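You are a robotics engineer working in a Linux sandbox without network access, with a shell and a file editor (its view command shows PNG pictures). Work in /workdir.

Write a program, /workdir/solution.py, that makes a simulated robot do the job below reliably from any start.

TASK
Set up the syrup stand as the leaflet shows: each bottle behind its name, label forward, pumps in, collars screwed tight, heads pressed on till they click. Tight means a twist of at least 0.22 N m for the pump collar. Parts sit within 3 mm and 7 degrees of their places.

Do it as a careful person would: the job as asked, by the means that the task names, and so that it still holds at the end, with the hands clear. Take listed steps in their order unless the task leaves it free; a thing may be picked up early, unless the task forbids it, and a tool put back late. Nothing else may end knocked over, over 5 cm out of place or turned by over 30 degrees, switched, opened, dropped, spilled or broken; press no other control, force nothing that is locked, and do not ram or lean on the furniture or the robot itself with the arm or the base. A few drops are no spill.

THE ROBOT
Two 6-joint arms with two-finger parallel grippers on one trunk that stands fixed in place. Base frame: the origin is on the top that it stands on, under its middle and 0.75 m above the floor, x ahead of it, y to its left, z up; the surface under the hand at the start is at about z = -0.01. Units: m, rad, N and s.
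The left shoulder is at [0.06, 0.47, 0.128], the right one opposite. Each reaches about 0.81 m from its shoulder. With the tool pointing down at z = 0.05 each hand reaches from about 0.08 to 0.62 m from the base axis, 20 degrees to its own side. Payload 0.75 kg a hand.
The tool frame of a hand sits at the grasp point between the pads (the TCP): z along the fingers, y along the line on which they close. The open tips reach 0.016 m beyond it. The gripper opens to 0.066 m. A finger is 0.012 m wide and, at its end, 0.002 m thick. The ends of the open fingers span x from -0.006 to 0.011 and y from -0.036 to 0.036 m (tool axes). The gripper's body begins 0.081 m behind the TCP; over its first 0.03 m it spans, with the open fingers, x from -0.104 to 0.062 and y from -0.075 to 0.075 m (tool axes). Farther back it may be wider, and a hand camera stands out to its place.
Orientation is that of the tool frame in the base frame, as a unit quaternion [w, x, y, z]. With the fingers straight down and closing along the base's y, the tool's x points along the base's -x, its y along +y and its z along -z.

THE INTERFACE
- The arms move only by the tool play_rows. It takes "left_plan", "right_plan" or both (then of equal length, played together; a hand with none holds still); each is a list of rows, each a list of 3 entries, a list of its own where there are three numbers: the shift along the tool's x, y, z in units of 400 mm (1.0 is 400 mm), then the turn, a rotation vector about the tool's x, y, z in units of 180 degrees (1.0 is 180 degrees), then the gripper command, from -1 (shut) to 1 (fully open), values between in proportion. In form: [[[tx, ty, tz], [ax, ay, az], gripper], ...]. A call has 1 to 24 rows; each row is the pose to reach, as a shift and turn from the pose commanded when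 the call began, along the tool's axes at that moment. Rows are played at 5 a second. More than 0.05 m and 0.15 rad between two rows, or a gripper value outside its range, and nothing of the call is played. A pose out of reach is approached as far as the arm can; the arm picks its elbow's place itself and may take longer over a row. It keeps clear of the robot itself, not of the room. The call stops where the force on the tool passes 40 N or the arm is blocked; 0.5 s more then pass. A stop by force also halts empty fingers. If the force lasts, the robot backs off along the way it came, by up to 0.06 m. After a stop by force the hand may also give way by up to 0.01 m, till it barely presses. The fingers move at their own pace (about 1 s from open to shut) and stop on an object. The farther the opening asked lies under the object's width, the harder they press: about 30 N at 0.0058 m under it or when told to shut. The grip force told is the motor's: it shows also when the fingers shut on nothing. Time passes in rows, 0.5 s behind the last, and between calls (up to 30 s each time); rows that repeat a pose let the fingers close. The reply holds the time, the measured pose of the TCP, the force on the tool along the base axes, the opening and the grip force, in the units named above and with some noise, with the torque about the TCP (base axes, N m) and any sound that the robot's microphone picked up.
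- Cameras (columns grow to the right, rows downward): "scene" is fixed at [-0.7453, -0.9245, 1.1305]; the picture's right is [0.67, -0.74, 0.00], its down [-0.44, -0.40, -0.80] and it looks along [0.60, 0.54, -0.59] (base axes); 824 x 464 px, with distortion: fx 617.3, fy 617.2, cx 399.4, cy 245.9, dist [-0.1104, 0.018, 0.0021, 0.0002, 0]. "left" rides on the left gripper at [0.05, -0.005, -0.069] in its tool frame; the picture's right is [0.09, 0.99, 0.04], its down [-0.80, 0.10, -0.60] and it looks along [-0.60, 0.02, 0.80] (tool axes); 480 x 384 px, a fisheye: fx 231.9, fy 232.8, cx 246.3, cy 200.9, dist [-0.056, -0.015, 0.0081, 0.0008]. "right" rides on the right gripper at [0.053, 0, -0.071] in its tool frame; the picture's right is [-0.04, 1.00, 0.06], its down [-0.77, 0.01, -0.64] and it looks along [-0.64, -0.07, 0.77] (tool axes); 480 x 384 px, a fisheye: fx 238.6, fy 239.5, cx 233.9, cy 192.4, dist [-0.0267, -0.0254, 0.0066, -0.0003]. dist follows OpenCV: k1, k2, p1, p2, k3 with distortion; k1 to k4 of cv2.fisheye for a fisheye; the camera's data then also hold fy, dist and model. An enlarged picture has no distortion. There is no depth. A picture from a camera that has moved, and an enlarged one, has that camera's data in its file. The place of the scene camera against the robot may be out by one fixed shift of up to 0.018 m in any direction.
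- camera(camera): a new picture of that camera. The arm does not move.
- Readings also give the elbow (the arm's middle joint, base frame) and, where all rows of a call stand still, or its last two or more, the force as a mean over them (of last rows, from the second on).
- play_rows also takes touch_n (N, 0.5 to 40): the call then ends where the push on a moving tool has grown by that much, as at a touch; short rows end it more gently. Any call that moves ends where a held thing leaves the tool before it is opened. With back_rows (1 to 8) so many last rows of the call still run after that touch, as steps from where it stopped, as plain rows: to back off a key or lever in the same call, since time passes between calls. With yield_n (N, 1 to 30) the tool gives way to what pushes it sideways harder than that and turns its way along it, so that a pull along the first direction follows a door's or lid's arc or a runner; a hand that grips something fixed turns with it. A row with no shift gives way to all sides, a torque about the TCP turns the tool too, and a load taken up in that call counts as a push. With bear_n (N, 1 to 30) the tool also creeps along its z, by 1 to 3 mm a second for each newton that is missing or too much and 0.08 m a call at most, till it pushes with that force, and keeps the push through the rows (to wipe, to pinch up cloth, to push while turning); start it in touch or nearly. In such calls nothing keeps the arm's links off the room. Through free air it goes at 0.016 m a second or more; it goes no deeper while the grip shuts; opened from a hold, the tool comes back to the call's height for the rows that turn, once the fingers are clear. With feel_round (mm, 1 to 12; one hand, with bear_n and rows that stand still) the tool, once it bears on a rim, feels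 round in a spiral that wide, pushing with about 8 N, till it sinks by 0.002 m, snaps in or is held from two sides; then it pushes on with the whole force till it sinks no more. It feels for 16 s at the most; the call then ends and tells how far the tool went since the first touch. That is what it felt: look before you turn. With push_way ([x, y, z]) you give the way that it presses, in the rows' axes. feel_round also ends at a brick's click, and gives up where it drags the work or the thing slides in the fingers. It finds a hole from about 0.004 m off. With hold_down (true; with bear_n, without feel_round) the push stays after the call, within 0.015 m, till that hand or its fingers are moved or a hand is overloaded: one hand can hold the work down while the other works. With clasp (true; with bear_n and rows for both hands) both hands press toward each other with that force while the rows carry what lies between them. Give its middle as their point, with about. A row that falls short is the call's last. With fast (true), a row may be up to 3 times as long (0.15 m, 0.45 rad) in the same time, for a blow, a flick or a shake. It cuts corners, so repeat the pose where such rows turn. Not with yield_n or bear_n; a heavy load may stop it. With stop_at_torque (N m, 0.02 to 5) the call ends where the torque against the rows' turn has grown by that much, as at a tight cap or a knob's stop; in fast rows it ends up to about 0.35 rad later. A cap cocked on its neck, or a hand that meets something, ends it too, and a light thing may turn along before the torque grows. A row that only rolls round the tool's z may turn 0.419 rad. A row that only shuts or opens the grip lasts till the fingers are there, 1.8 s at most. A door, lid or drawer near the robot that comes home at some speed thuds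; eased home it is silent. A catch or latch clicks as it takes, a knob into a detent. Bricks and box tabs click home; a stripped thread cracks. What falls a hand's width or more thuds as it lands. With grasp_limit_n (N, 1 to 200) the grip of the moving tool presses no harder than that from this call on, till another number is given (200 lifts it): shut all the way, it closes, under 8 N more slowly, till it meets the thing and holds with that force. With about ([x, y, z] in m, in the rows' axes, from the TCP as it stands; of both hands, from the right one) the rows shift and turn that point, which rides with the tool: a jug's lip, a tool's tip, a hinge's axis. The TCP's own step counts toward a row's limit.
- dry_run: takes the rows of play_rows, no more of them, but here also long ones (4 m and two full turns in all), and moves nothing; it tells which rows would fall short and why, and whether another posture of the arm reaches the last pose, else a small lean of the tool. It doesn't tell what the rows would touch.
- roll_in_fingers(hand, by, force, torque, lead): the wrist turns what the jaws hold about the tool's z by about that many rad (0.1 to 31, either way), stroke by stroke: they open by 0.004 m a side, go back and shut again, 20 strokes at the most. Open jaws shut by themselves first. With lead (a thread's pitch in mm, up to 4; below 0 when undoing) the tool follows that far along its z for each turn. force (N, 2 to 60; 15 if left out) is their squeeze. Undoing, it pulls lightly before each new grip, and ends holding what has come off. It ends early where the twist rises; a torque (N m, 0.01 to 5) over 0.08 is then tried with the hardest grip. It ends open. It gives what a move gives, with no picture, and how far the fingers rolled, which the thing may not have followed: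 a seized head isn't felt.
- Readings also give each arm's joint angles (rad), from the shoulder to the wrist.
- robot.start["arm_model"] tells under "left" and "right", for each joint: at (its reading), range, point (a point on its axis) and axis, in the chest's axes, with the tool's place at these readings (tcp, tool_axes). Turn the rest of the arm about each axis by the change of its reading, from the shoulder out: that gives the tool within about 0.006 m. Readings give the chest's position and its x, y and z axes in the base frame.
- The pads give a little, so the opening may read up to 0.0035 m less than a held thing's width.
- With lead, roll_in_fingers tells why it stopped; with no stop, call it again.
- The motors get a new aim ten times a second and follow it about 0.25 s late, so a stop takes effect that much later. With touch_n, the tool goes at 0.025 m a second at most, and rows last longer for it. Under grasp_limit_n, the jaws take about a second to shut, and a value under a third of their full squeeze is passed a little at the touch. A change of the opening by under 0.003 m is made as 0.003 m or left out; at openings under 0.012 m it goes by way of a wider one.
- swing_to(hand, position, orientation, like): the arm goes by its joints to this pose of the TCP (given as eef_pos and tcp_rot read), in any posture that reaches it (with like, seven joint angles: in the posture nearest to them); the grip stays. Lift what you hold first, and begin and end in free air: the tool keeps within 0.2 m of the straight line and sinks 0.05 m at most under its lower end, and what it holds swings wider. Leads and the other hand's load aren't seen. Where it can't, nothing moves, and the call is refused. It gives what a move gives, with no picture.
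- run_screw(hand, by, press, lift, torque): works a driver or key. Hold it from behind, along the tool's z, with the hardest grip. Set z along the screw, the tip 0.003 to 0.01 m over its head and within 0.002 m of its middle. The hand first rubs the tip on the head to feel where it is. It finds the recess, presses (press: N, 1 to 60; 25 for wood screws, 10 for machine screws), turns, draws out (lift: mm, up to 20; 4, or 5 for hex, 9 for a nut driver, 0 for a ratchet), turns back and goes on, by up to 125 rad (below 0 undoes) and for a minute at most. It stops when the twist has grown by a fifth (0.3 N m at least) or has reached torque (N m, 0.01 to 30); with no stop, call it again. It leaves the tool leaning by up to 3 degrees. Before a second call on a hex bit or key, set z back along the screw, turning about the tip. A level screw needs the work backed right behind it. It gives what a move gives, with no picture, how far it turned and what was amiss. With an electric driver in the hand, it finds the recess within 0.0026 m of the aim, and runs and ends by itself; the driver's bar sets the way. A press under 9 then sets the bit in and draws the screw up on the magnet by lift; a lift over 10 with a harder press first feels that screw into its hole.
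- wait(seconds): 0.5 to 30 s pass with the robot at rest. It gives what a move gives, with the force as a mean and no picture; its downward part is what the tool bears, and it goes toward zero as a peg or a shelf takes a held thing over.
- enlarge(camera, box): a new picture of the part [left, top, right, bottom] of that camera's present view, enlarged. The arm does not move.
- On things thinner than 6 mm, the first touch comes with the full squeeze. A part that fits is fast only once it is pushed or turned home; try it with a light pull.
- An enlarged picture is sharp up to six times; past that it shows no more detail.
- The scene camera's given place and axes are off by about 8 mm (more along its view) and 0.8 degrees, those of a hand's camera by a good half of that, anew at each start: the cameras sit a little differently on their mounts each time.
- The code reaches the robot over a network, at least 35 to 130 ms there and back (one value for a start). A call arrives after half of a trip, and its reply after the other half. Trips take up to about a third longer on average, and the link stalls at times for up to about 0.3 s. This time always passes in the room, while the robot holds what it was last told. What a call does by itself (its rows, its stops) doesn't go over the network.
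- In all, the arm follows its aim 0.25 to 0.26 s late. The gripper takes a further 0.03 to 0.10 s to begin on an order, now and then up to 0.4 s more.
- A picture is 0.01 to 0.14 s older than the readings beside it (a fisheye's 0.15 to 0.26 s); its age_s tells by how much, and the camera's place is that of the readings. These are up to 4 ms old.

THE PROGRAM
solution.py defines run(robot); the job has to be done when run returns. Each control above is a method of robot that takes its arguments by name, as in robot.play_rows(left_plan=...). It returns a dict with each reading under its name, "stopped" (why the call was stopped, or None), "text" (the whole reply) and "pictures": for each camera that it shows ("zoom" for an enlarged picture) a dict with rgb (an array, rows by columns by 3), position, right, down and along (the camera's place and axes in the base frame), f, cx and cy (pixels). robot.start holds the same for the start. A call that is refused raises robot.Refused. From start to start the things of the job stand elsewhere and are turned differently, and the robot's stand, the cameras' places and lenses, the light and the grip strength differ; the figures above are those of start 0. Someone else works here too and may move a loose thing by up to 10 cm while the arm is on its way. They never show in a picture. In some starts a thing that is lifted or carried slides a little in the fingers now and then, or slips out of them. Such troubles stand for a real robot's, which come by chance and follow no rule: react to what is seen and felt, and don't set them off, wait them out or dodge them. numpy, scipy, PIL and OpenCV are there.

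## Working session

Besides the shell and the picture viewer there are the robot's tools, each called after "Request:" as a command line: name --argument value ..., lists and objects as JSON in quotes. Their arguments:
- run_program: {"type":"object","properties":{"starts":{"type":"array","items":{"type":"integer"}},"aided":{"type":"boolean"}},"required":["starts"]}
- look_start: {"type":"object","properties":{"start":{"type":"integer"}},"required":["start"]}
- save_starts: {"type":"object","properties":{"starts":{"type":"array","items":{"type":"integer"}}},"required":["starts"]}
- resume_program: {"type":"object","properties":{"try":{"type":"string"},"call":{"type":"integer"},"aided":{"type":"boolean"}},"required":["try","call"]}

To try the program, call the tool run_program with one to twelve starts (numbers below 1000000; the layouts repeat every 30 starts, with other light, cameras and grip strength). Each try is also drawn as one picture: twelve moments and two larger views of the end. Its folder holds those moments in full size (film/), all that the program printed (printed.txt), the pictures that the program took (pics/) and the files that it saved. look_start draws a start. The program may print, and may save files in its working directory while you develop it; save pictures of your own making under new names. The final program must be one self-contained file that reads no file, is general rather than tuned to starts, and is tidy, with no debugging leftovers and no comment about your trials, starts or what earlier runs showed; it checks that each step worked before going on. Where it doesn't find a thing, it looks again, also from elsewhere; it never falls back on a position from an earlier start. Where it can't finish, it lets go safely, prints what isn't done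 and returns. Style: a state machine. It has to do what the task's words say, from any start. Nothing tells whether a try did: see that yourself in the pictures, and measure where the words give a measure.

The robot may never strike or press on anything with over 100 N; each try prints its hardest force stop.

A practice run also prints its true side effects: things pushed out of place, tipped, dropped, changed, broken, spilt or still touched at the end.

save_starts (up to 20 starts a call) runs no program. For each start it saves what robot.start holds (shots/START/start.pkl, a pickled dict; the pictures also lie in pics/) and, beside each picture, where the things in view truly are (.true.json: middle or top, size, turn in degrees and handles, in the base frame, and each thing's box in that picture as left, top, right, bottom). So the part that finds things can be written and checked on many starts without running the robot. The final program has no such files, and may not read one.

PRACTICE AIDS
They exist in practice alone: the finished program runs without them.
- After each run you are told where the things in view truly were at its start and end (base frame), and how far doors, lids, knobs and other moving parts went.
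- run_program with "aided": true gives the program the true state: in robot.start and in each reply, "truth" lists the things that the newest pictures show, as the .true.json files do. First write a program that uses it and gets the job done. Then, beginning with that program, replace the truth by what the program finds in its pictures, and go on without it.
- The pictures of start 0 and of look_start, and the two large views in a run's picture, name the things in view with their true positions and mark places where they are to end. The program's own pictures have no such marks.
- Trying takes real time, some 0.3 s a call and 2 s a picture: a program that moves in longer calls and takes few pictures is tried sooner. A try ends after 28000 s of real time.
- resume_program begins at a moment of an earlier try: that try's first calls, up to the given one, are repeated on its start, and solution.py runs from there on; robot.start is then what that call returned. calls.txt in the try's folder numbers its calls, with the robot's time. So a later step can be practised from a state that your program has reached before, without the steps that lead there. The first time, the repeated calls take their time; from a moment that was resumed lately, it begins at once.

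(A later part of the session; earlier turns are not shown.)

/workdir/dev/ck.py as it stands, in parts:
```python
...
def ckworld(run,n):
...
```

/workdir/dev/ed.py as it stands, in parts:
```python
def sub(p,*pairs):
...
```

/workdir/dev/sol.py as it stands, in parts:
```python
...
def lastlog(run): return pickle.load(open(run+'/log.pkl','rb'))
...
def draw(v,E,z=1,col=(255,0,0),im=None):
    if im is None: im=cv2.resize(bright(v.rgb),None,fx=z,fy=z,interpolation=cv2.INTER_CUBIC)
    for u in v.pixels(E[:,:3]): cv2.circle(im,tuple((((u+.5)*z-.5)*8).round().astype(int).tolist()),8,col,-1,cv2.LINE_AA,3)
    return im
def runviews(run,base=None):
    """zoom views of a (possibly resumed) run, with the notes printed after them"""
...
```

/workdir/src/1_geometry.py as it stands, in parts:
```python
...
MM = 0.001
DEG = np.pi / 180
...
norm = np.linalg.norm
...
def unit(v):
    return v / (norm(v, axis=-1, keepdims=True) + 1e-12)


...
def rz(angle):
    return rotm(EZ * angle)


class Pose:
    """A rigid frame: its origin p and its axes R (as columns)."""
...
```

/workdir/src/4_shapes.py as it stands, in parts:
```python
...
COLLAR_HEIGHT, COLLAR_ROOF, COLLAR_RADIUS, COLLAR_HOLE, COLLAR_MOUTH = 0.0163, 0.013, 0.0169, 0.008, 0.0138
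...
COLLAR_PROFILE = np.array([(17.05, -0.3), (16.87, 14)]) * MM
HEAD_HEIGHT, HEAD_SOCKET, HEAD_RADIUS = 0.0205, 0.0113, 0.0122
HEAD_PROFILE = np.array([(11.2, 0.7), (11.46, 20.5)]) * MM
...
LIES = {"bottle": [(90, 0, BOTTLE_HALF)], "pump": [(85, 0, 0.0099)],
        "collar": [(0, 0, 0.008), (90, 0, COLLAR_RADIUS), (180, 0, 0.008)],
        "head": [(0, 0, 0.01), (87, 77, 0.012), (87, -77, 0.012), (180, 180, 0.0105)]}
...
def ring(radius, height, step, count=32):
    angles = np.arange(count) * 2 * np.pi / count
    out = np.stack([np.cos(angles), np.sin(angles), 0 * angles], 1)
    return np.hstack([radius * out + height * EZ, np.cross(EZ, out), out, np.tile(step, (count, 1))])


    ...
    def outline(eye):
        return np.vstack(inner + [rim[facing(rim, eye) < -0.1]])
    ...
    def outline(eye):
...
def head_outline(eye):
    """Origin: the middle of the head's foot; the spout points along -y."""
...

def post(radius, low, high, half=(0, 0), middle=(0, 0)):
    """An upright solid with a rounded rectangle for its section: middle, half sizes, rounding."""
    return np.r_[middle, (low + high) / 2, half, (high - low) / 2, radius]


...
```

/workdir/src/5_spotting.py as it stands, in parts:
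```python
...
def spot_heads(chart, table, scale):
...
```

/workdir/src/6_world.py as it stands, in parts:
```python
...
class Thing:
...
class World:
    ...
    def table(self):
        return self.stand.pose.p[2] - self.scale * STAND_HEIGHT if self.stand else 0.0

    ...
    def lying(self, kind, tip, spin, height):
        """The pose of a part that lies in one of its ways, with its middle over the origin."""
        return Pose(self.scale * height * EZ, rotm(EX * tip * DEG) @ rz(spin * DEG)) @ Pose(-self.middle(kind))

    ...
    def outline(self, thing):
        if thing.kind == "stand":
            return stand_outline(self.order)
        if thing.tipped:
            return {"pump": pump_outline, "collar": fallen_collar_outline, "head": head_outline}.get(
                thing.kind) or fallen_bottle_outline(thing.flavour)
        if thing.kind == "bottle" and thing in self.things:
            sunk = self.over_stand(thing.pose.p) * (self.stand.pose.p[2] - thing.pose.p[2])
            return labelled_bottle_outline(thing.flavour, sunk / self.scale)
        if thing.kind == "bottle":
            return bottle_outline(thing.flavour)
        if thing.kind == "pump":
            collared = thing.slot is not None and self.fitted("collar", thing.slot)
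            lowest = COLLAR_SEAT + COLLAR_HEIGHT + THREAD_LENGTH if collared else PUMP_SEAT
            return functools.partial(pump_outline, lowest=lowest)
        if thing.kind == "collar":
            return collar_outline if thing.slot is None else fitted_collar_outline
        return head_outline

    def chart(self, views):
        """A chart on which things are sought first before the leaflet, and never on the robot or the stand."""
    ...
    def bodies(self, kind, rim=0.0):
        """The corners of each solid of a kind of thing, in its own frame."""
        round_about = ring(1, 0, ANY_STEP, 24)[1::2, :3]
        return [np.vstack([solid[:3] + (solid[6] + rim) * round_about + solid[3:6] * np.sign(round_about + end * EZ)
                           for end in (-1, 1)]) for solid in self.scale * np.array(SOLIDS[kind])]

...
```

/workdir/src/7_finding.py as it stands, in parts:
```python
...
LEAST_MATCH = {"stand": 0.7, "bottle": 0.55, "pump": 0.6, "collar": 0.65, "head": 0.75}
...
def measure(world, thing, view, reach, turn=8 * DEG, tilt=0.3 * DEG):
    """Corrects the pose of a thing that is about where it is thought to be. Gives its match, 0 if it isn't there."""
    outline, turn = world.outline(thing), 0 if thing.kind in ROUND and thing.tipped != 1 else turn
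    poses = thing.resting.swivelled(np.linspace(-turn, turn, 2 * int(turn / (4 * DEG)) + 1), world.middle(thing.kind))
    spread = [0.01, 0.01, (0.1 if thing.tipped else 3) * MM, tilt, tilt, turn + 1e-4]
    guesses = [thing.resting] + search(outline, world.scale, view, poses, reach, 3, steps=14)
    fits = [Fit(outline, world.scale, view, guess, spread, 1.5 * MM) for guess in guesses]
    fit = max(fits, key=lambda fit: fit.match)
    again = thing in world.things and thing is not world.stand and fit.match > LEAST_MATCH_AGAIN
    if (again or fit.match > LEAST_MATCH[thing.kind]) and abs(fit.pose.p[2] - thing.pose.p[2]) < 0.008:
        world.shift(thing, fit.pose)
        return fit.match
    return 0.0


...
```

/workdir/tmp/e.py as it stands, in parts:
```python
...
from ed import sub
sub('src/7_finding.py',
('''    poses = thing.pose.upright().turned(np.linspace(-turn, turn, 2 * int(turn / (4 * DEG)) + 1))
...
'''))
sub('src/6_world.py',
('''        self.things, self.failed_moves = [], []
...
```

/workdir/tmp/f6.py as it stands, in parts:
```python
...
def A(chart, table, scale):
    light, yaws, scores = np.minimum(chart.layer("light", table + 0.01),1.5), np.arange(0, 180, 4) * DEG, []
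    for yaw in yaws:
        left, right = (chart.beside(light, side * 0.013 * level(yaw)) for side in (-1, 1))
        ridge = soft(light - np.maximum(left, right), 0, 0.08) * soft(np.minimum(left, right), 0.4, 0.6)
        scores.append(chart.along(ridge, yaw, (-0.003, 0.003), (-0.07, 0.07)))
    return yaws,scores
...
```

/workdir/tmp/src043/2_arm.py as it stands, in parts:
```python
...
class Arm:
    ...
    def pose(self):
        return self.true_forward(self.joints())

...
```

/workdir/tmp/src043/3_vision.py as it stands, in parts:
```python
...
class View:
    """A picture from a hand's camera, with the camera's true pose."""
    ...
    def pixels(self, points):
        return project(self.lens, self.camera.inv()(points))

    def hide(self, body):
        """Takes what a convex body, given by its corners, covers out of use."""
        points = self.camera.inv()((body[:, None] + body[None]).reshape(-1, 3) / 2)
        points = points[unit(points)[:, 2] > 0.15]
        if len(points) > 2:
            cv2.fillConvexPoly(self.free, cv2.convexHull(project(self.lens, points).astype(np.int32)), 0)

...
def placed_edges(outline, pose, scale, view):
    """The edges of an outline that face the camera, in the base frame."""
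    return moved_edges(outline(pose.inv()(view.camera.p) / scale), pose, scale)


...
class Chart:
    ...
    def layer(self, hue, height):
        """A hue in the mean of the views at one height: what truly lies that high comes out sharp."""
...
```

View /workdir/tmp/a.png

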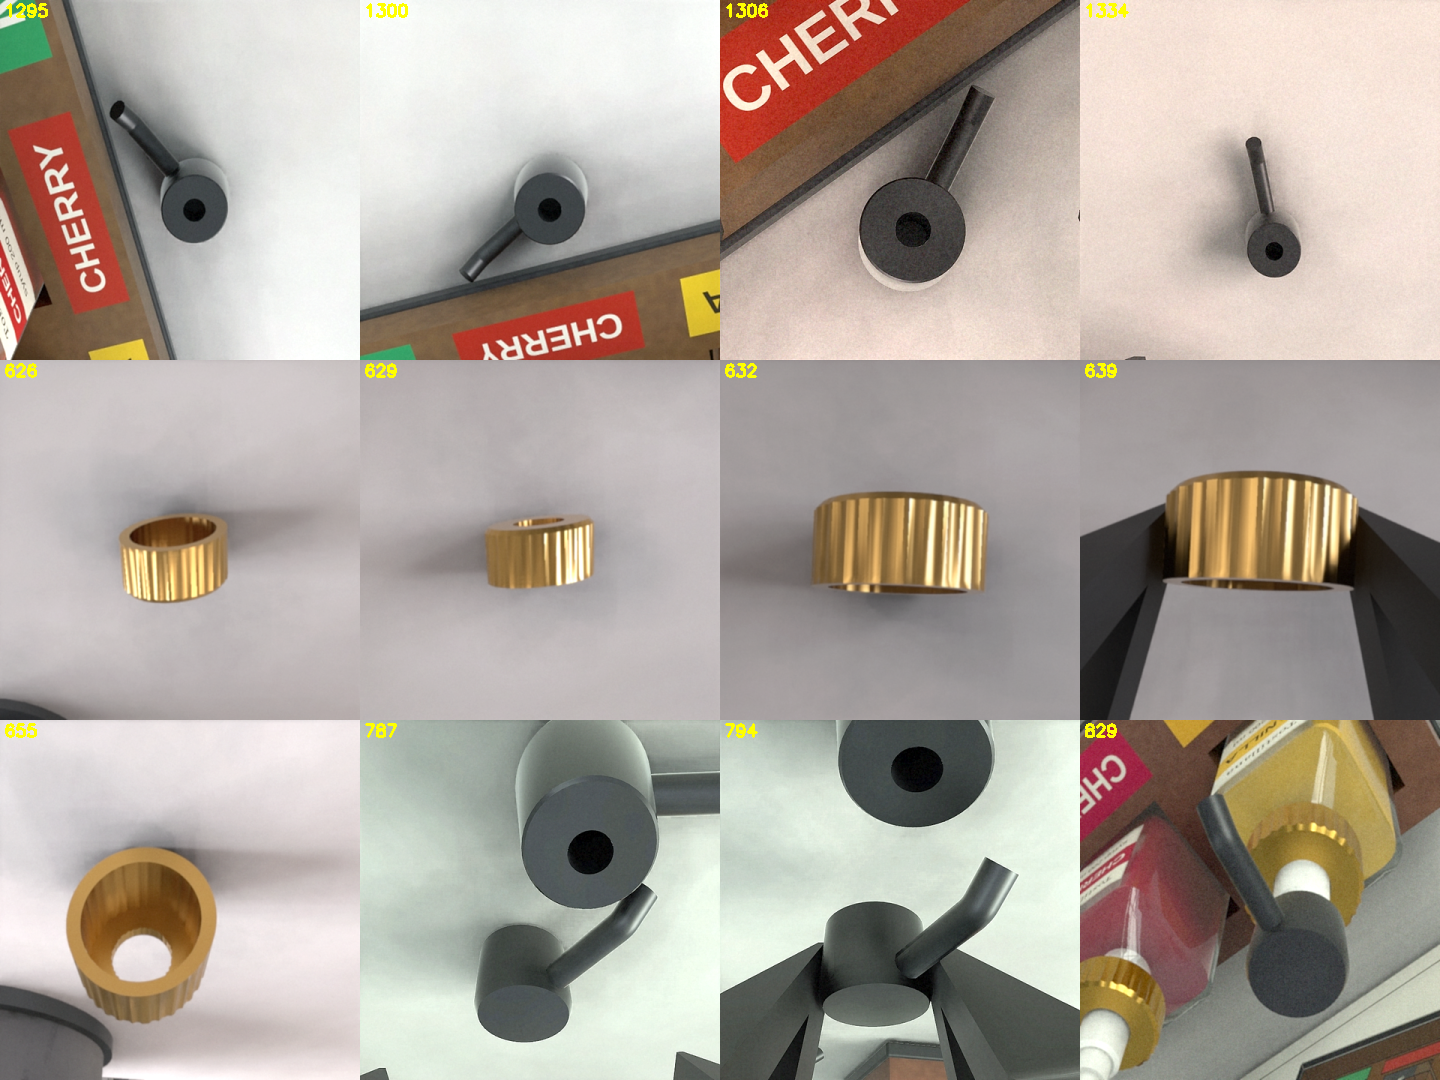

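```bash
cd /workdir
sed -n 1,263p src/3_vision.py; cat dev/sol.py dev/ck.py
```

```text
# -------------------------------------------------------------------- seeing


def sample(image, pixels):
    """The image's values at an array of pixel places; zero outside of it."""
    shape = pixels.shape[:-1]
    flat = pixels.reshape(-1, 2).astype(np.float32)
    grid = np.vstack([flat, np.zeros((-len(flat) % 256 or 256, 2), np.float32)]).reshape(-1, 256, 2)
    values = cv2.remap(image, grid, None, cv2.INTER_LINEAR)
    return values.reshape(-1, *image.shape[2:])[:len(flat)].reshape(shape + image.shape[2:])


def project(lens, points):
    """Pixel places of points that are given in the camera's frame."""
    x, y, z = np.moveaxis(points, -1, 0)
    if lens.get("model") == "fisheye":
        radius = np.hypot(x, y) + 1e-12
        angle = np.minimum(np.arctan2(radius, z), 1.5)
        scale = angle * np.polyval(np.r_[lens["dist"][::-1], 1], angle**2) / radius
    else:
        scale = 1 / np.maximum(z, 1e-3)
    return np.stack([lens["cx"] + lens["f"] * scale * x, lens["cy"] + lens.get("fy", lens["f"]) * scale * y], -1)


class View:
    """A picture from a hand's camera, with the camera's true pose."""

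    def __init__(self, arm, picture):
        self.arm, self.lens = arm, picture
        self.joints = arm.camera_joints(camera_pose(picture))
        self.tool = arm.true_forward(self.joints)
        self.camera = self.tool @ arm.mount()
        self.rgb = np.asarray(picture["rgb"], np.float32)
        self.free = np.ones(self.rgb.shape[:2], np.float32)
        if picture.get("model") == "fisheye":
            v, u = np.indices(self.free.shape)
            self.free[np.hypot(u - picture["cx"], v - picture["cy"]) > 0.98 * picture["f"]] = 0
        for piece in finger_pieces(arm.gap()):
            self.hide(self.tool(piece))

    def pixels(self, points):
        return project(self.lens, self.camera.inv()(points))

    def hide(self, body):
        """Takes what a convex body, given by its corners, covers out of use."""
        points = self.camera.inv()((body[:, None] + body[None]).reshape(-1, 3) / 2)
        points = points[unit(points)[:, 2] > 0.15]
        if len(points) > 2:
            cv2.fillConvexPoly(self.free, cv2.convexHull(project(self.lens, points).astype(np.int32)), 0)

    def shows(self, pixels):
        return sample(self.free, pixels) > 0.99

    def density(self, point):
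        """Pixels to the metre at a point."""
        return norm(self.pixels(point + MM * self.camera.R[:, 0]) - self.pixels(point)) / MM

    def balanced(self):
        """The picture in shares of the table's colour."""
        pixels = self.rgb[::3, ::3][self.free[::3, ::3] > 0]
        pixels = pixels[pixels.min(1) >= np.percentile(pixels.min(1), 45)]
        return cv2.GaussianBlur(self.rgb, (0, 0), 0.7) / (np.median(pixels, axis=0) + 1)

    def across(self, edges):
        """Pixel places of edge samples and the directions across them, from the inner side out."""
        at = self.pixels(edges[:, :3])
        along = self.pixels(edges[:, :3] + 1e-4 * edges[:, 3:6]) - at
        out = self.pixels(edges[:, :3] + 1e-4 * edges[:, 6:9]) - at
        normal = unit(along[:, ::-1] * [-1, 1])
        return at, normal * np.where((normal * out).sum(1) < 0, -1, 1)[:, None]

    def find_edges(self, edges, reach):
        """Looks across each sample for its change of colour. Gives places, directions, seen, found."""
        at, normal = self.across(edges)
        offsets = np.arange(-np.ceil(reach) - 3, np.ceil(reach) + 3.1, 0.5)
        line = at[:, None] + offsets[None, :, None] * normal[:, None]
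        colours = sample(self.rgb, line)
        for side in (-1.2, 1.2):
            colours += sample(self.rgb, line + side * (normal[:, ::-1] * [-1, 1])[:, None])
        slope = 2 * gaussian_filter1d(colours, 1.8, axis=1, order=1) / (gaussian_filter1d(colours, 8, axis=1) + 24)
        strength = edge_strength(slope, edges[:, None, 9:12])
        usable = cv2.erode(self.shows(line).astype(np.uint8), np.ones((1, 11), np.uint8), borderValue=0) > 0
        best = (strength * usable * np.exp(-0.5 * (offsets / reach) ** 2))[:, 1:-1].argmax(1) + 1
        row = np.arange(len(edges))
        before, peak, after = (strength[row, best + i] for i in (-1, 0, 1))
        offset = offsets[best] + 0.25 * np.clip((before - after) / np.minimum(before - 2 * peak + after, -1e-9), -2, 2)
        seen = usable[:, len(offsets) // 2]
        found = seen & usable[row, best] & (peak > np.maximum(0.05 * norm(edges[:, 9:12], axis=1), 0.012))
        return at + offset[:, None] * normal, normal, seen, found

    def edge_score(self, edges, shifts, blur):
        """How well the edges match the picture under each of the shifts."""
        logs = cv2.GaussianBlur(np.log(self.rgb + 8), (0, 0), blur)
        free = cv2.erode(self.free, np.ones((int(2 * blur) | 1,) * 2))[..., None]
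        _, normal = self.across(edges)
        places = self.pixels(edges[:, None, :3] + shifts[None])
        slope = sum(sample(cv2.Sobel(logs, -1, 1 - i, i) * free, places) * normal[:, i, None, None] for i in (0, 1))
        full = np.maximum(norm(edges[:, None, 9:12], axis=2), 0.2) * 1.6 / blur
        return np.clip(edge_strength(slope, edges[:, None, 9:12]) / full, -1, 1).sum(0)


def look(arm):
    return View(arm, arm.link.call("camera", camera=arm.name)["pictures"][arm.name])


def in_sight(arm, pose, point):
    return unit((pose @ arm.mount()).inv()(point))[2] > np.cos(42 * DEG)


def zoom(arm, points, margin=6):
    """An enlarged view that takes in the points."""
    size = np.array(arm.lens["rgb"].shape[1::-1])
    pixels = project(arm.lens, (arm.pose() @ arm.mount()).inv()(points))
    low = np.clip(pixels.min(0) - margin, 0, size - 40)
    high = np.clip(pixels.max(0) + margin, low + 40, size)
    reply = arm.link.call("enlarge", camera=arm.name, box=[int(value) for value in (*low, *high)])
    return View(arm, reply["pictures"]["zoom"])


def edge_strength(slope, step):
    """The slope's part along the expected step of colour; all of it where none is expected."""
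    return np.where(step.any(-1), (slope * unit(step)).sum(-1), 0.8 * norm(slope, axis=-1))


def moved_edges(edges, pose, scale=1.0):
    return np.hstack([pose(scale * edges[:, :3]), edges[:, 3:6] @ pose.R.T, edges[:, 6:9] @ pose.R.T, edges[:, 9:]])


def placed_edges(outline, pose, scale, view):
    """The edges of an outline that face the camera, in the base frame."""
    return moved_edges(outline(pose.inv()(view.camera.p) / scale), pose, scale)


def search(outline, scale, view, poses, reach, count=1, axes=(EX, EY), steps=10):
    """The poses that match best, each unlike the others, of some poses under a grid of shifts along two axes."""
    line = np.linspace(-reach, reach, 2 * steps + 1)
    shifts = np.array([a * axes[0] + b * axes[1] for a in line for b in line if np.hypot(a, b) <= reach * 1.05])
    blur = max(1.2, 0.6 * view.density(placed_edges(outline, poses[0], scale, view)[:, :3].mean(0)) * reach / steps)
    scores = np.array([view.edge_score(placed_edges(outline, pose, scale, view), shifts, blur) for pose in poses])
    found = []
    for _ in range(count):
        pose, shift = np.unravel_index(scores.argmax(), scores.shape)
        found.append(poses[pose].moved(shifts[shift]))
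        scores[:, norm(shifts - shifts[shift], axis=1) < 1.5 * reach / steps] = -np.inf
    return found


class Fit:
    """Lays an outline on the edges in a view.

    spread: how far the pose may stray from the guess, along and about the axes. Results: pose, match (the
    share of the visible outline that lies on edges), support (their count) and information.
    """

    def __init__(self, outline, scale, view, guess, spread, reach=3 * MM, axes=(EX, EY, EZ)):
        self.pose = guess
        root = np.kron(np.eye(2), axes) / spread
        prior = root @ root.T
        for share in (1, 0.7, 0.45, 0.3, 0.2, 0.2):
            edges = placed_edges(outline, self.pose, scale, view)
            pixels = max(2.5, max(share * reach, 0.55 * MM) * view.density(edges[:, :3].mean(0)))
            at, normal, seen, found = view.find_edges(edges, pixels)
            points, tolerance = self.pose.inv()(edges[found, :3]), pixels / 4
            for _ in range(3):
                miss, J = self.misses(view, points, at[found], normal[found])
                weight = 1 / (tolerance**2 + miss**2) / (1 + (miss / (3 * tolerance)) ** 2)
                self.information = J.T @ (J * weight[:, None])
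                step = np.linalg.solve(self.information + prior, J.T @ (miss * weight) + prior @ self.pose.to(guess))
                self.pose = self.pose.moved(step[:3], step[3:])
        self.support = int((abs(miss) < 1.8 * tolerance).sum())
        self.match = self.support / max(seen.sum(), 30)

    def misses(self, view, points, at, normal):
        """How far (pixels) the outline's points lie from their edges, and how that changes with the pose."""
        points = self.pose(points)
        here = view.pixels(points)
        slope = np.stack([((view.pixels(points + 1e-5 * axis) - here) * normal).sum(1) / 1e-5 for axis in np.eye(3)], 1)
        return ((at - here) * normal).sum(1), np.hstack([slope, np.cross(points - self.pose.p, slope)])


def soft(value, start, end):
    """A ramp from 0 at start to 1 at end."""
    return np.clip((value - start) / (end - start), 0, 1).astype(np.float32)


def grain(balanced):
    """The edges of a picture as complex numbers: near 1 in size where there is one, at twice the angle across it."""
    logs = np.log(balanced + 0.06)
    down, right = np.gradient(2 * logs - logs.mean(-1, keepdims=True), axis=(0, 1))
    squares = ((down + 1j * right) ** 2).mean(-1)
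    return squares / (abs(squares) + 1e-4)


def hues(balanced):
    """How much each pixel looks like each flavour's colour, like gold, black and steel; its lightness and grain."""
    red, green, blue = np.moveaxis(np.log(balanced + 0.06), -1, 0)
    lightness = balanced.max(-1)
    return {"vanilla": soft(green - blue, 0.2, 0.45) * soft(red - green, -0.25, -0.1) * soft(red - green, 0.5, 0.35)
            * soft(green - blue - (red - green), 0.05, 0.25),
            "cherry": soft(red - green, 0.25, 0.55) * soft(red - green - (green - blue), 0.1, 0.35),
            "mint": soft(green - red, 0.18, 0.42) * soft(green - blue, 0.05, 0.2),
            "gold": soft(green - blue, 0.15, 0.4) * soft(green - blue - (red - green), 0, 0.15),
            "black": soft(lightness, 0.62, 0.38) * soft(red - blue, 0.5, 0.3),
            "steel": soft(blue - red, -0.04, 0.12),
            "light": lightness.astype(np.float32),
            "grain": grain(balanced)}


class Chart:
    """A level grid over the table, on which views are laid."""

    def __init__(self, views, low=(-0.1, -0.62), high=(0.72, 0.55), cell=2 * MM):
        self.low, self.cell = np.array(low), cell
        self.xy = np.stack(np.meshgrid(*(np.arange(a, b, cell) for a, b in zip(low, high)), indexing="ij"), -1)
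        self.views, self.layers = [(view, view.balanced()) for view in views], {}
        self.likely = np.ones(self.xy.shape[:2])

    def layer(self, hue, height):
        """A hue in the mean of the views at one height: what truly lies that high comes out sharp."""
        if height not in self.layers:
            points = np.dstack([self.xy, np.full(self.xy.shape[:2], height)])
            total = weights = 0.002
            for view, colours in self.views:
                pixels = view.pixels(points)
                weight = (view.shows(pixels) * unit(view.camera.p - points)[..., 2] ** 4)[..., None]
                total, weights = total + weight * sample(colours, pixels), weights + weight
            self.layers[height] = hues(total / weights)
        return self.layers[height][hue]

    def around(self, layer, inner, outer):
        """The mean of a layer over a ring around each cell."""
        radii = self.cell * norm(np.indices((41, 41)) - 20, axis=0)
        kernel = ((radii >= inner) & (radii <= outer)).astype(np.float32)
        return cv2.filter2D(layer, -1, kernel / kernel.sum())

    def along(self, layer, yaw, ahead, aside):
        """The mean of a layer over a rectangle, given by two ranges, that is turned about each cell."""
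        reach = int(np.hypot(abs(np.array(ahead)).max(), abs(np.array(aside)).max()) / self.cell) + 1
        x, y = np.tensordot(rz(-yaw)[:2, :2], self.cell * (np.indices((2 * reach + 1,) * 2) - reach), 1)
        kernel = ((x >= ahead[0]) & (x <= ahead[1]) & (y >= aside[0]) & (y <= aside[1])).astype(np.float32)
        return cv2.filter2D(layer, -1, kernel / kernel.sum())

    def beside(self, layer, offset):
        """The value of a layer at an offset from each cell."""
        return cv2.warpAffine(layer, np.c_[np.eye(2), -offset[1::-1] / self.cell], layer.shape[::-1])

    def traced(self, layer, edges):
        """How well a layer of grain runs along some edge samples that are laid about each cell."""
        cells = np.rint(edges[:, :2] / self.cell).astype(int)
        kernel = np.zeros(2 * abs(cells).max(0) + 1, complex)
        np.add.at(kernel, tuple((cells + abs(cells).max(0)).T), (edges[:, 6] + 1j * edges[:, 7]) ** 2 / len(edges))
        match = sum(cv2.filter2D(part(layer), -1, part(kernel)) for part in (np.real, np.imag))
        return cv2.dilate(np.maximum(match, 0), np.ones((3, 3)))

    def peaks(self, score, least, apart=0.025):
        """The scores and places of the peaks, the highest first."""
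        score, found = score * self.likely, []
        while score.max() > least and len(found) < 10:
            found.append((score.max(), self.xy.reshape(-1, 2)[score.argmax()]))
            score[norm(self.xy - found[-1][1], axis=2) < apart] = least
        return found


import sys,glob,pickle,json,types
sys.path[:0]=['/workdir/dev','/workdir/tmp']
from off import loadrun,loadpic,bright,save,grid,mont
for _f in sorted(glob.glob('/workdir/src/[0-9]*.py')): exec(compile(open(_f).read(),_f,'exec'))
np.set_printoptions(suppress=True,linewidth=220,precision=2)
U6=np.repeat([1e3,1/DEG],3)
def fake(L):
    st=dict(L[0][2]);link=Link(types.SimpleNamespace(start=st,Refused=Exception))
    return link,{h:Arm(link,h) for h in('left','right')}
def lastlog(run): return pickle.load(open(run+'/log.pkl','rb'))
def mkview(link,A,p):
    link.readings=p['read']; return View(A[p['cam']],p)
def rectv(v,O,ex,ey,w,h,res,g=.01):
    a=np.arange(-w/2,w/2+1e-9,res);b=np.arange(h/2,-h/2-1e-9,-res)
    X=np.array(O)+a[None,:,None]*ex+b[:,None,None]*ey
    uv=v.pixels(X).astype(np.float32)
    im=bright(cv2.remap(v.rgb,uv[...,0],uv[...,1],cv2.INTER_CUBIC))
    return grid(im,w,h,res,g) if g else im
def sidev(v,O,w,h,res,g=.01):
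    d=np.array(O)-v.camera.p; ex=unit(np.cross(d,EZ)); return rectv(v,O,ex,EZ,w,h,res,g)
def calibrated(run):
    L,P=loadrun(run);link,A=fake(L);c=pickle.load(open(run+'/calib.pkl','rb'))
    for h in A: A[h].errors=c['errors'][h]
    for p in P: p['view']=mkview(link,A,p);p['gap']=p['read'][p['cam']+'_finger_gap']
    notes={}
    for l in open(run+'/out.txt'):
        if l.startswith('['): notes.setdefault(int(l[1:l.index(']')]),l[l.index(']')+2:].strip())
    for p in P: p['note']=notes.get(p['n'],'')
    return L,P,link,A,c
def draw(v,E,z=1,col=(255,0,0),im=None):
    if im is None: im=cv2.resize(bright(v.rgb),None,fx=z,fy=z,interpolation=cv2.INTER_CUBIC)
    for u in v.pixels(E[:,:3]): cv2.circle(im,tuple((((u+.5)*z-.5)*8).round().astype(int).tolist()),8,col,-1,cv2.LINE_AA,3)
    return im
def runviews(run,base=None):
    """zoom views of a (possibly resumed) run, with the notes printed after them"""
    from PIL import Image
    L=lastlog(run);C=pickle.load(open((base or run)+'/check.pkl','rb'));c=C[max(C)]
    link=Link(types.SimpleNamespace(start=c['start'],Refused=Exception));A={h:Arm(link,h) for h in('left','right')}
    for a,d in zip(A.values(),c['arms']): a.errors=d['errors']
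    N=[n for n,l in enumerate(L) if l[0]=='enlarge'];F=sorted(glob.glob(run+'/pics/*zoom.png'),key=lambda f:int(f.split('/')[-1].split('_')[0]))[-len(N):]
    notes={}
    for l in open(run+'/out.txt'):
        if l.startswith('[') and ('] measure' in l or '] hold' in l): notes.setdefault(int(l[1:l.index(']')]),l[l.index(']')+2:].strip())
    V={}
    for n,f in zip(N,F):
        link.readings=next(l[2] for l in L[n::-1] if 'time_s' in l[2])
        v=View(A[L[n][1]['camera']],dict(L[n][2]['pictures']['zoom'],rgb=np.array(Image.open(f).convert('RGB'))));v.note=notes.get(n,'');v.truth=L[n][2].get('truth');v.file=f;V[n]=v
    return V,c
from sol import *
def ckworld(run,n):
    C=pickle.load(open(f'/workdir/runs/{run}/check.pkl','rb'));c=C[max(k for k in C if k<=n)]
    link=Link(types.SimpleNamespace(start=c['start'],Refused=Exception));arms=[Arm(link,h) for h in('left','right')];link.readings=c['read']
    w=World();w.scale,w.order=c['scale'],c['order']
    for kind,P,f,slot,done in c['things']:
        t=Thing(kind,Pose(*P),f);t.slot=slot;t.done=done;w.things.append(t)
    w.stand=w.things[0];w.places=c.get('places') or [np.array(t[1][0]) for k in C if k<=n for t in C[k]['things'] if t[3] is None]
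    for a,d in zip(arms,c['arms']):
        a.errors=d['errors'];a.opening=d['opening']
        if d['held'] is not None: a.held,a.in_hand=w.things[d['held']],Pose(*d['in_hand'])
    return w,arms,c
```

```bash
cd /workdir && cat > dev/tours.py <<'E'
from ck import *
from PIL import Image
def tours(run):
    """(call, world, views) for every SEARCH of a run"""
    L=lastlog('runs/'+run);S=[int(l.split()[2]) for l in open(f'runs/{run}/out.txt') if '] SEARCH' in l]
    N=[n for n,l in enumerate(L) if l[0] in('camera','enlarge')];F=sorted(glob.glob(f'runs/{run}/pics/*.png'),key=lambda f:int(f.split('/')[-1].split('_')[0]))[-len(N):]
    for s in S:
        w,arms,c=ckworld(run,s);A={a.name:a for a in arms};V=[]
        for n,f in zip(N,F):
            if n<=s: continue
            if L[n][0]=='enlarge': break
            arms[0].link.readings=next(l[2] for l in L[n::-1] if 'time_s' in l[2]);h=L[n][1]['camera']
            V.append(View(A[h],dict(L[n][2]['pictures'][h],rgb=np.array(Image.open(f).convert('RGB')))))
        yield s,w,V
E
cat > tmp/g1.py <<'E'
import sys;sys.path.insert(0,'dev')
from tours import *
T=[]
for s,w,V in tours('045_start32'):
    if s not in(698,723,762,1220): continue
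    for v,t in itertools.product(V,w.things):
        for b in w.bodies(t.kind) if t.slot is not None else []: v.hide(t.pose(b))
    ch=w.chart(V);h=w.table+w.scale*COLLAR_HEIGHT
    print(s,len(V),[(p.p[:2]*1e3).round().tolist() for p in spot_heads(ch,w.table,w.scale)])
    i,j=((np.array([.22,-.035])-ch.low)/ch.cell).astype(int)
    T.append(np.vstack([cv2.resize(np.clip(x[i-35:i+35,j-35:j+35]*200,0,255).astype(np.uint8)[::-1,::-1],(280,280),interpolation=0) for x in(ch.layer('light',h),ch.layer('black',h))]))
cv2.imwrite('tmp/a.png',np.hstack(T))
E
python3 tmp/g1.py
```

```text
698 1 [[182.0, -170.0], [44.0, -128.0], [188.0, 454.0], [112.0, 352.0], [150.0, 348.0], [226.0, 348.0], [232.0, -56.0], [260.0, -182.0], [356.0, 0.0], [224.0, -32.0]]
723 5 [[182.0, -172.0], [42.0, -128.0], [188.0, 452.0], [218.0, 344.0], [374.0, -294.0], [126.0, 348.0], [4.0, 348.0], [232.0, -58.0], [152.0, 346.0], [404.0, -420.0]]
762 22 [[182.0, -172.0], [44.0, -132.0], [224.0, -38.0], [184.0, 460.0], [232.0, -68.0], [234.0, 352.0], [170.0, 488.0], [236.0, 548.0], [176.0, -590.0], [26.0, -114.0]]
1220 22 [[182.0, 470.0], [230.0, -52.0], [220.0, 346.0], [170.0, 448.0], [218.0, -30.0], [236.0, 548.0], [290.0, 80.0], [74.0, -352.0], [48.0, -352.0], [310.0, 548.0]]
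```

View /workdir/tmp/a.png

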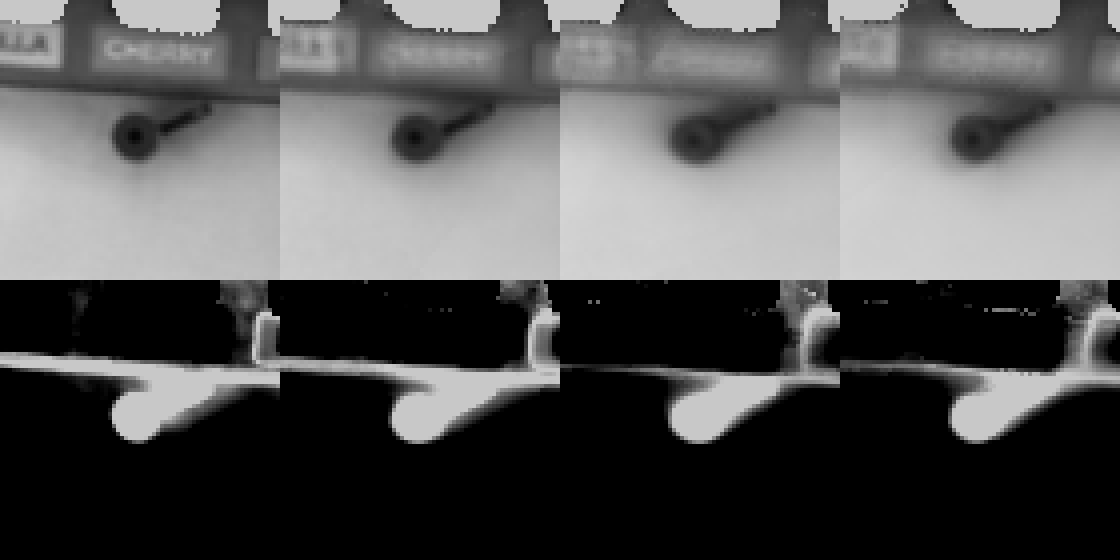

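```bash
cd /workdir && ./rng 045_start32 762 1220 110 | grep -E "measure head" | awk '{for(i=1;i<=NF;i++) if($i=="False"||$i=="True") m=$(i+1); if (m+0>0.5) print}' | head -30; for r in 30 32 33 34 36; do grep -a "measure head" runs/045_start$r/out.txt | grep False | awk '{for(i=1;i<=NF;i++) if($i=="False") print int($(i+1)*10)}' | sort | uniq -c | tr '\n' ' '; echo; done; cat dev/falls.py; cat tmp/f2.py; ls tmp/*.pkl
```

```text
[809] measure head False .63 47 d [-4.2 4.8 -3.3 .1 -.1 -4.5] at [219.8 -33.2 -10.9] 19.5 ([.23, -.049, .002],
[809] measure head 2 False .7 57 d [-4.4 4.1 -. .1 -.3 -1.2] at [219.6 -33.9 13.1] 25.4 ([.23, -.049, .002], -
[811] measure head False .63 47 d [-5.6 4.6 -4.3 .2 .1 3.] at [218.4 -33.4 -11.9] 27.0 ([.23, -.049, .002], -1
[811] measure head 2 False .64 52 d [-4.6 4.2 -. -.1 .2 -.7] at [219.4 -33.8 13.1] 51.9 ([.23, -.049, .002], -
[853] measure head True .86 66 d [1.4 4.1 -.3 .1 -. 4.2] at [123.4 -115.9 -7.9] -145.8 ([.12, -.106, .002], -1
[853] measure head 2 False .55 43 d [1.7 4.4 -. .2 -.1 .5] at [123.7 -115.6 13.1] -78.6 ([.12, -.106, .002], -
[855] measure head False .51 42 d [8.2 7.6 -4. .2 . -88.5] at [220.2 -32.4 -11.6] 37.5 ([.23, -.049, .002], -1
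[855] measure head False .58 45 d [8. 7.1 -2.9 -. -.1 72.7] at [220. -32.9 -10.5] 18.7 ([.23, -.049, .002], -1
[855] measure head 2 False .58 47 d [7.8 6.6 -. .3 -.2 -92.] at [219.8 -33.4 13.1] -24.4 ([.23, -.049, .002], 
[855] measure head 2 False .7 57 d [7.8 6.6 -. -.1 -.4 76.8] at [219.8 -33.4 13.1] 13.1 ([.23, -.049, .002], -
[857] measure head False .6 45 d [6.1 6.4 -4.3 . .2 -92.9] at [218.1 -33.6 -11.9] 33.1 ([.23, -.049, .002], -1
[857] measure head False .63 49 d [6.1 6.4 -4.3 .2 . 80.5] at [218.1 -33.6 -11.9] 26.5 ([.23, -.049, .002], -1
[857] measure head 2 False .54 43 d [6.9 5.9 -. -.4 .2 -91.6] at [218.9 -34.1 13.1] -2.3 ([.23, -.049, .002], 
[857] measure head 2 False .66 52 d [6.9 5.9 -. .1 .2 77.3] at [218.9 -34.1 13.1] 15.4 ([.23, -.049, .002], -1
[967] measure head False .63 50 d [-4.2 4.9 -3.1 . -.1 4.8] at [219.8 -33.1 -10.7] 28.8 ([.23, -.049, .002], -
[967] measure head 2 False .69 56 d [-4.3 4.4 -. .1 -.4 -1.2] at [219.7 -33.6 13.1] 18.9 ([.23, -.049, .002], 
[969] measure head False .59 44 d [-5.4 4. -3.4 . .1 2.6] at [218.6 -34. -11.] 26.6 ([.23, -.049, .002], -157.
[969] measure head 2 False .65 52 d [-4.8 3.7 -. -.1 .1 -.7] at [219.2 -34.3 13.1] 55.2 ([.23, -.049, .002], -
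[998] measure head True .92 69 d [.6 -1. 1.2 -.1 .1 .] at [124. -116.9 -6.7] -145.8 ([.12, -.106, .002], -146.
[1028] measure head True .81 62 d [.6 -.7 1.1 -. -1.1 .1] at [305.8 28.6 152.6] -93.5 ([.297, .027, .161], -94
[1033] measure head True .93 71 d [.1 .6 -.3 -.1 -.1 .] at [183.6 -169.6 -7.3] -82.1 ([.174, -.174, .002], -82
[1062] measure head True .84 64 d [.2 -.2 1.1 1.3 -.8 .1] at [301.1 -49.7 153.6] -93.6 ([.292, -.052, .161], -
[1116] measure head False .63 47 d [-4.3 2.6 -2.7 .1 -.1 -4.3] at [219.7 -33.4 -10.3] 19.7 ([.23, -.049, .002]
[1116] measure head 2 False .74 60 d [-4.5 2.2 -. .2 -.2 -1.4] at [219.5 -33.8 13.1] 45.4 ([.23, -.049, .002],
[1118] measure head 2 False .55 31 d [-4.8 1.7 -. .2 -.1 -.8] at [219.2 -34.3 13.1] 87.4 ([.23, -.049, .002], 
[1203] measure head False .6 45 d [-2.7 5.6 -3.1 . -. -10.3] at [219.3 -32.4 -10.7] 19.7 ([.23, -.049, .002], 
[1203] measure head 2 False .74 60 d [-2.9 5. -. .1 -.3 -7.1] at [219.1 -33. 13.1] 14.8 ([.23, -.049, .002], -
      3 0       4 1      26 2      33 3      19 4      12 5       3 6       2 7 
      8 0     178 1     400 2     155 3      51 4      28 5      14 6       6 7 
      1 0       4 1      12 2       9 3       7 4       7 5       3 6 
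      2 0       5 1      30 2      38 3      15 4      18 5       8 6       3 7 
      5 0       3 1      44 2      46 3      21 4      24 5       6 6       1 7 
from sol import *
from PIL import Image
def falls(pref='044'):
    out=[]
    for run in sorted(glob.glob(f'/workdir/runs/{pref}_*')):
        L=lastlog(run);C=pickle.load(open(run+'/check.pkl','rb'));c=C[max(C)]
        link=Link(types.SimpleNamespace(start=c['start'],Refused=Exception));A={h:Arm(link,h) for h in('left','right')}
        for a,d in zip(A.values(),c['arms']): a.errors=d['errors']
        w=World();w.scale,w.order=c['scale'],c['order'];w.stand=Thing('stand',Pose(*c['things'][0][1]));w.things=[w.stand]
        N=[n for n,l in enumerate(L) if l[0] in('enlarge','camera')];F=sorted(glob.glob(run+'/pics/*.png'),key=lambda f:int(f.split('/')[-1].split('_')[0]))[-len(N):];F=dict(zip(N,F))
        def view(n,L=L,link=link,A=A,F=F):
            link.readings=next(l[2] for l in L[n::-1] if 'time_s' in l[2]);cam=L[n][1]['camera']
            return View(A[cam],dict(L[n][2]['pictures']['zoom' if L[n][0]=='enlarge' else cam],rgb=np.array(Image.open(F[n]).convert('RGB'))))
        for kind,t,M in pickle.load(open(run+'/falls.pkl','rb')): out.append(types.SimpleNamespace(run=run[-2:],kind=kind,t=t,N=M,view=view,w=w,L=L))
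    return out
import sys,time; sys.path.insert(0,'dev')
from falls import *
import sol
F=falls();rng=np.random.default_rng(0)
for k in LEAST_MATCH: LEAST_MATCH[k]=.3
for f in F:
    if f.kind!=sys.argv[1] or len(f.N)<2: continue
    w=f.w;c=np.r_[f.t['centre'][:2],w.table];t0=time.time()
    if f.kind=='head':
        S=[p for p in spot_heads(w.chart([f.view(f.N[0])]),w.table,w.scale)];d=[norm(p.p-c) for p in S]
        if not S or min(d)>.03: print(f.run,f.t['tilt'],'not spotted',c.round(2));continue
        P=S[np.argmin(d)];r=np.argmin(d)
    else: P=Pose(c+np.r_[rng.normal(0,.003,2),0],rz(rng.uniform(0,6)));r=''
    G=[Thing(f.kind,p@w.lying(f.kind,*l)) for l in LIES[f.kind] for p in P.turned([0,np.pi])];o=[];M=[]
    for i,n in enumerate(f.N[1:]):
        v=f.view(n);M.append([measure(w,g,v,.014,(90 if i==0 else 8)*DEG) for g in G])
    M=np.array(M);a,b=np.argsort(-M.sum(0))[[0,1]]
    if f.kind=='collar' and G[a].tipped!=1: b=[j for j in np.argsort(-M.sum(0)) if j//2!=a//2][0]
    g=G[a];print(f.run,f.t['tilt'],r,'best',LIES[f.kind][a//2][:2],M[:,a],'next',LIES[f.kind][b//2][:2],M[:,b],'dz %.1f'%((g.pose(w.middle(f.kind))[2]-w.table-w.scale*LIES[f.kind][a//2][2])*1e3),round(time.time()-t0),flush=True)
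tmp/bposes.pkl
tmp/bviews.pkl
tmp/charts.pkl
tmp/fail_collar,bottle.pkl
tmp/fail_head.pkl
tmp/fail_head0.pkl
tmp/leads.pkl
```

```bash
cd /workdir && python3 - <<'E'
import sys; sys.path.insert(0,'dev')
from ed import sub
sub('src/7_finding.py',
("""(0.1 if thing.tipped else 3) * MM""","""(0.1 if thing.tipped and thing.kind == "bottle" else 3) * MM"""))
sub('src/4_shapes.py',
("""HEAD_HEIGHT, HEAD_SOCKET, HEAD_RADIUS = 0.0205, 0.0113, 0.0122""","""HEAD_HEIGHT, HEAD_SOCKET, HEAD_RADIUS, SOCKET_RADIUS = 0.0205, 0.0113, 0.0122, 0.0038"""),
("""def post(radius""",'''def fallen_head_outline(eye):
    """Seen from below, the foot and its socket stand out, while the side mirrors the table."""
    edges, step = head_outline(eye), np.full(3, 0.4)
    if unit(eye)[2] > -0.7:
        return edges
    spout = edges[norm(edges[:, :2], axis=1) > HEAD_RADIUS]
    return np.vstack([spout, ring(HEAD_PROFILE[0, 0], 0, step), ring(SOCKET_RADIUS, 0, step, 16)])


def post(radius'''))
sub('src/6_world.py',
("""            return {"pump": pump_outline, "collar": fallen_collar_outline, "head": head_outline}.get(""","""            return {"pump": pump_outline, "collar": fallen_collar_outline, "head": fallen_head_outline}.get("""))
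E
cat > tmp/g2.py <<'E'
import sys,re;sys.path.insert(0,'dev')
from ck import *
ims=[]
for run,kind,lie,NS in [('045_start32','head',3,{809:(219.6,-33.9,25),811:(219.6,-33.9,25),855:(219.6,-33.9,25),1306:(219.3,-35.9,25),1334:(160,77,-68),1340:(160,77,-68)}),('045_start39','collar',1,{626:(99,-84,90),629:(99,-84,90),632:(99,-84,90),655:(99,-79,90),686:(99,-79,90)})]:
    V,c=runviews('runs/'+run);w,_,_=ckworld(run,min(NS))
    for n,(x,y,a) in NS.items():
        t=Thing(kind,Pose([x*MM,y*MM,w.table],rz(a*DEG))@w.lying(kind,*LIES[kind][lie]));LEAST_MATCH[kind]=.2;z=t.pose.p[2]
        m=measure(w,t,V[n],.014);u=Thing(kind,Pose([x*MM,y*MM,w.table],rz(a*DEG)));print(n,round(m,2),round((t.pose.p[2]-z)*1e3,1),'upright',round(measure(w,u,V[n],.014),2))
        E=placed_edges(w.outline(t),t.pose,w.scale,V[n]);im=draw(V[n],E,2);p=V[n].pixels(E[:,:3])*2;c0=(p.min(0)+p.max(0))/2;r=int((p.max(0)-p.min(0)).max()*.6)
        ims.append(cv2.resize(cv2.getRectSubPix(im,(2*r,2*r),tuple(c0)),(330,330),interpolation=cv2.INTER_AREA))
ims=[ims[i] for i in(1,3,8,9)]
cv2.imwrite('tmp/a.png',np.hstack(ims)[...,::-1])
E
python3 tmp/g2.py
```

```text
809 0.8 3.7 upright 0.67
811 0.76 3.6 upright 0.64
855 0.8 4.0 upright 0.62
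1306 0.97 2.4 upright 0.69
1334 0.97 2.8 upright 0.87
1340 0.99 2.7 upright 0.58
626 0.66 -1.3 upright 0.25
629 0.6 -7.7 upright 0.0
632 0.76 -4.0 upright 0.0
655 0.59 -1.4 upright 0.3
686 0.56 -1.6 upright 0.34
```

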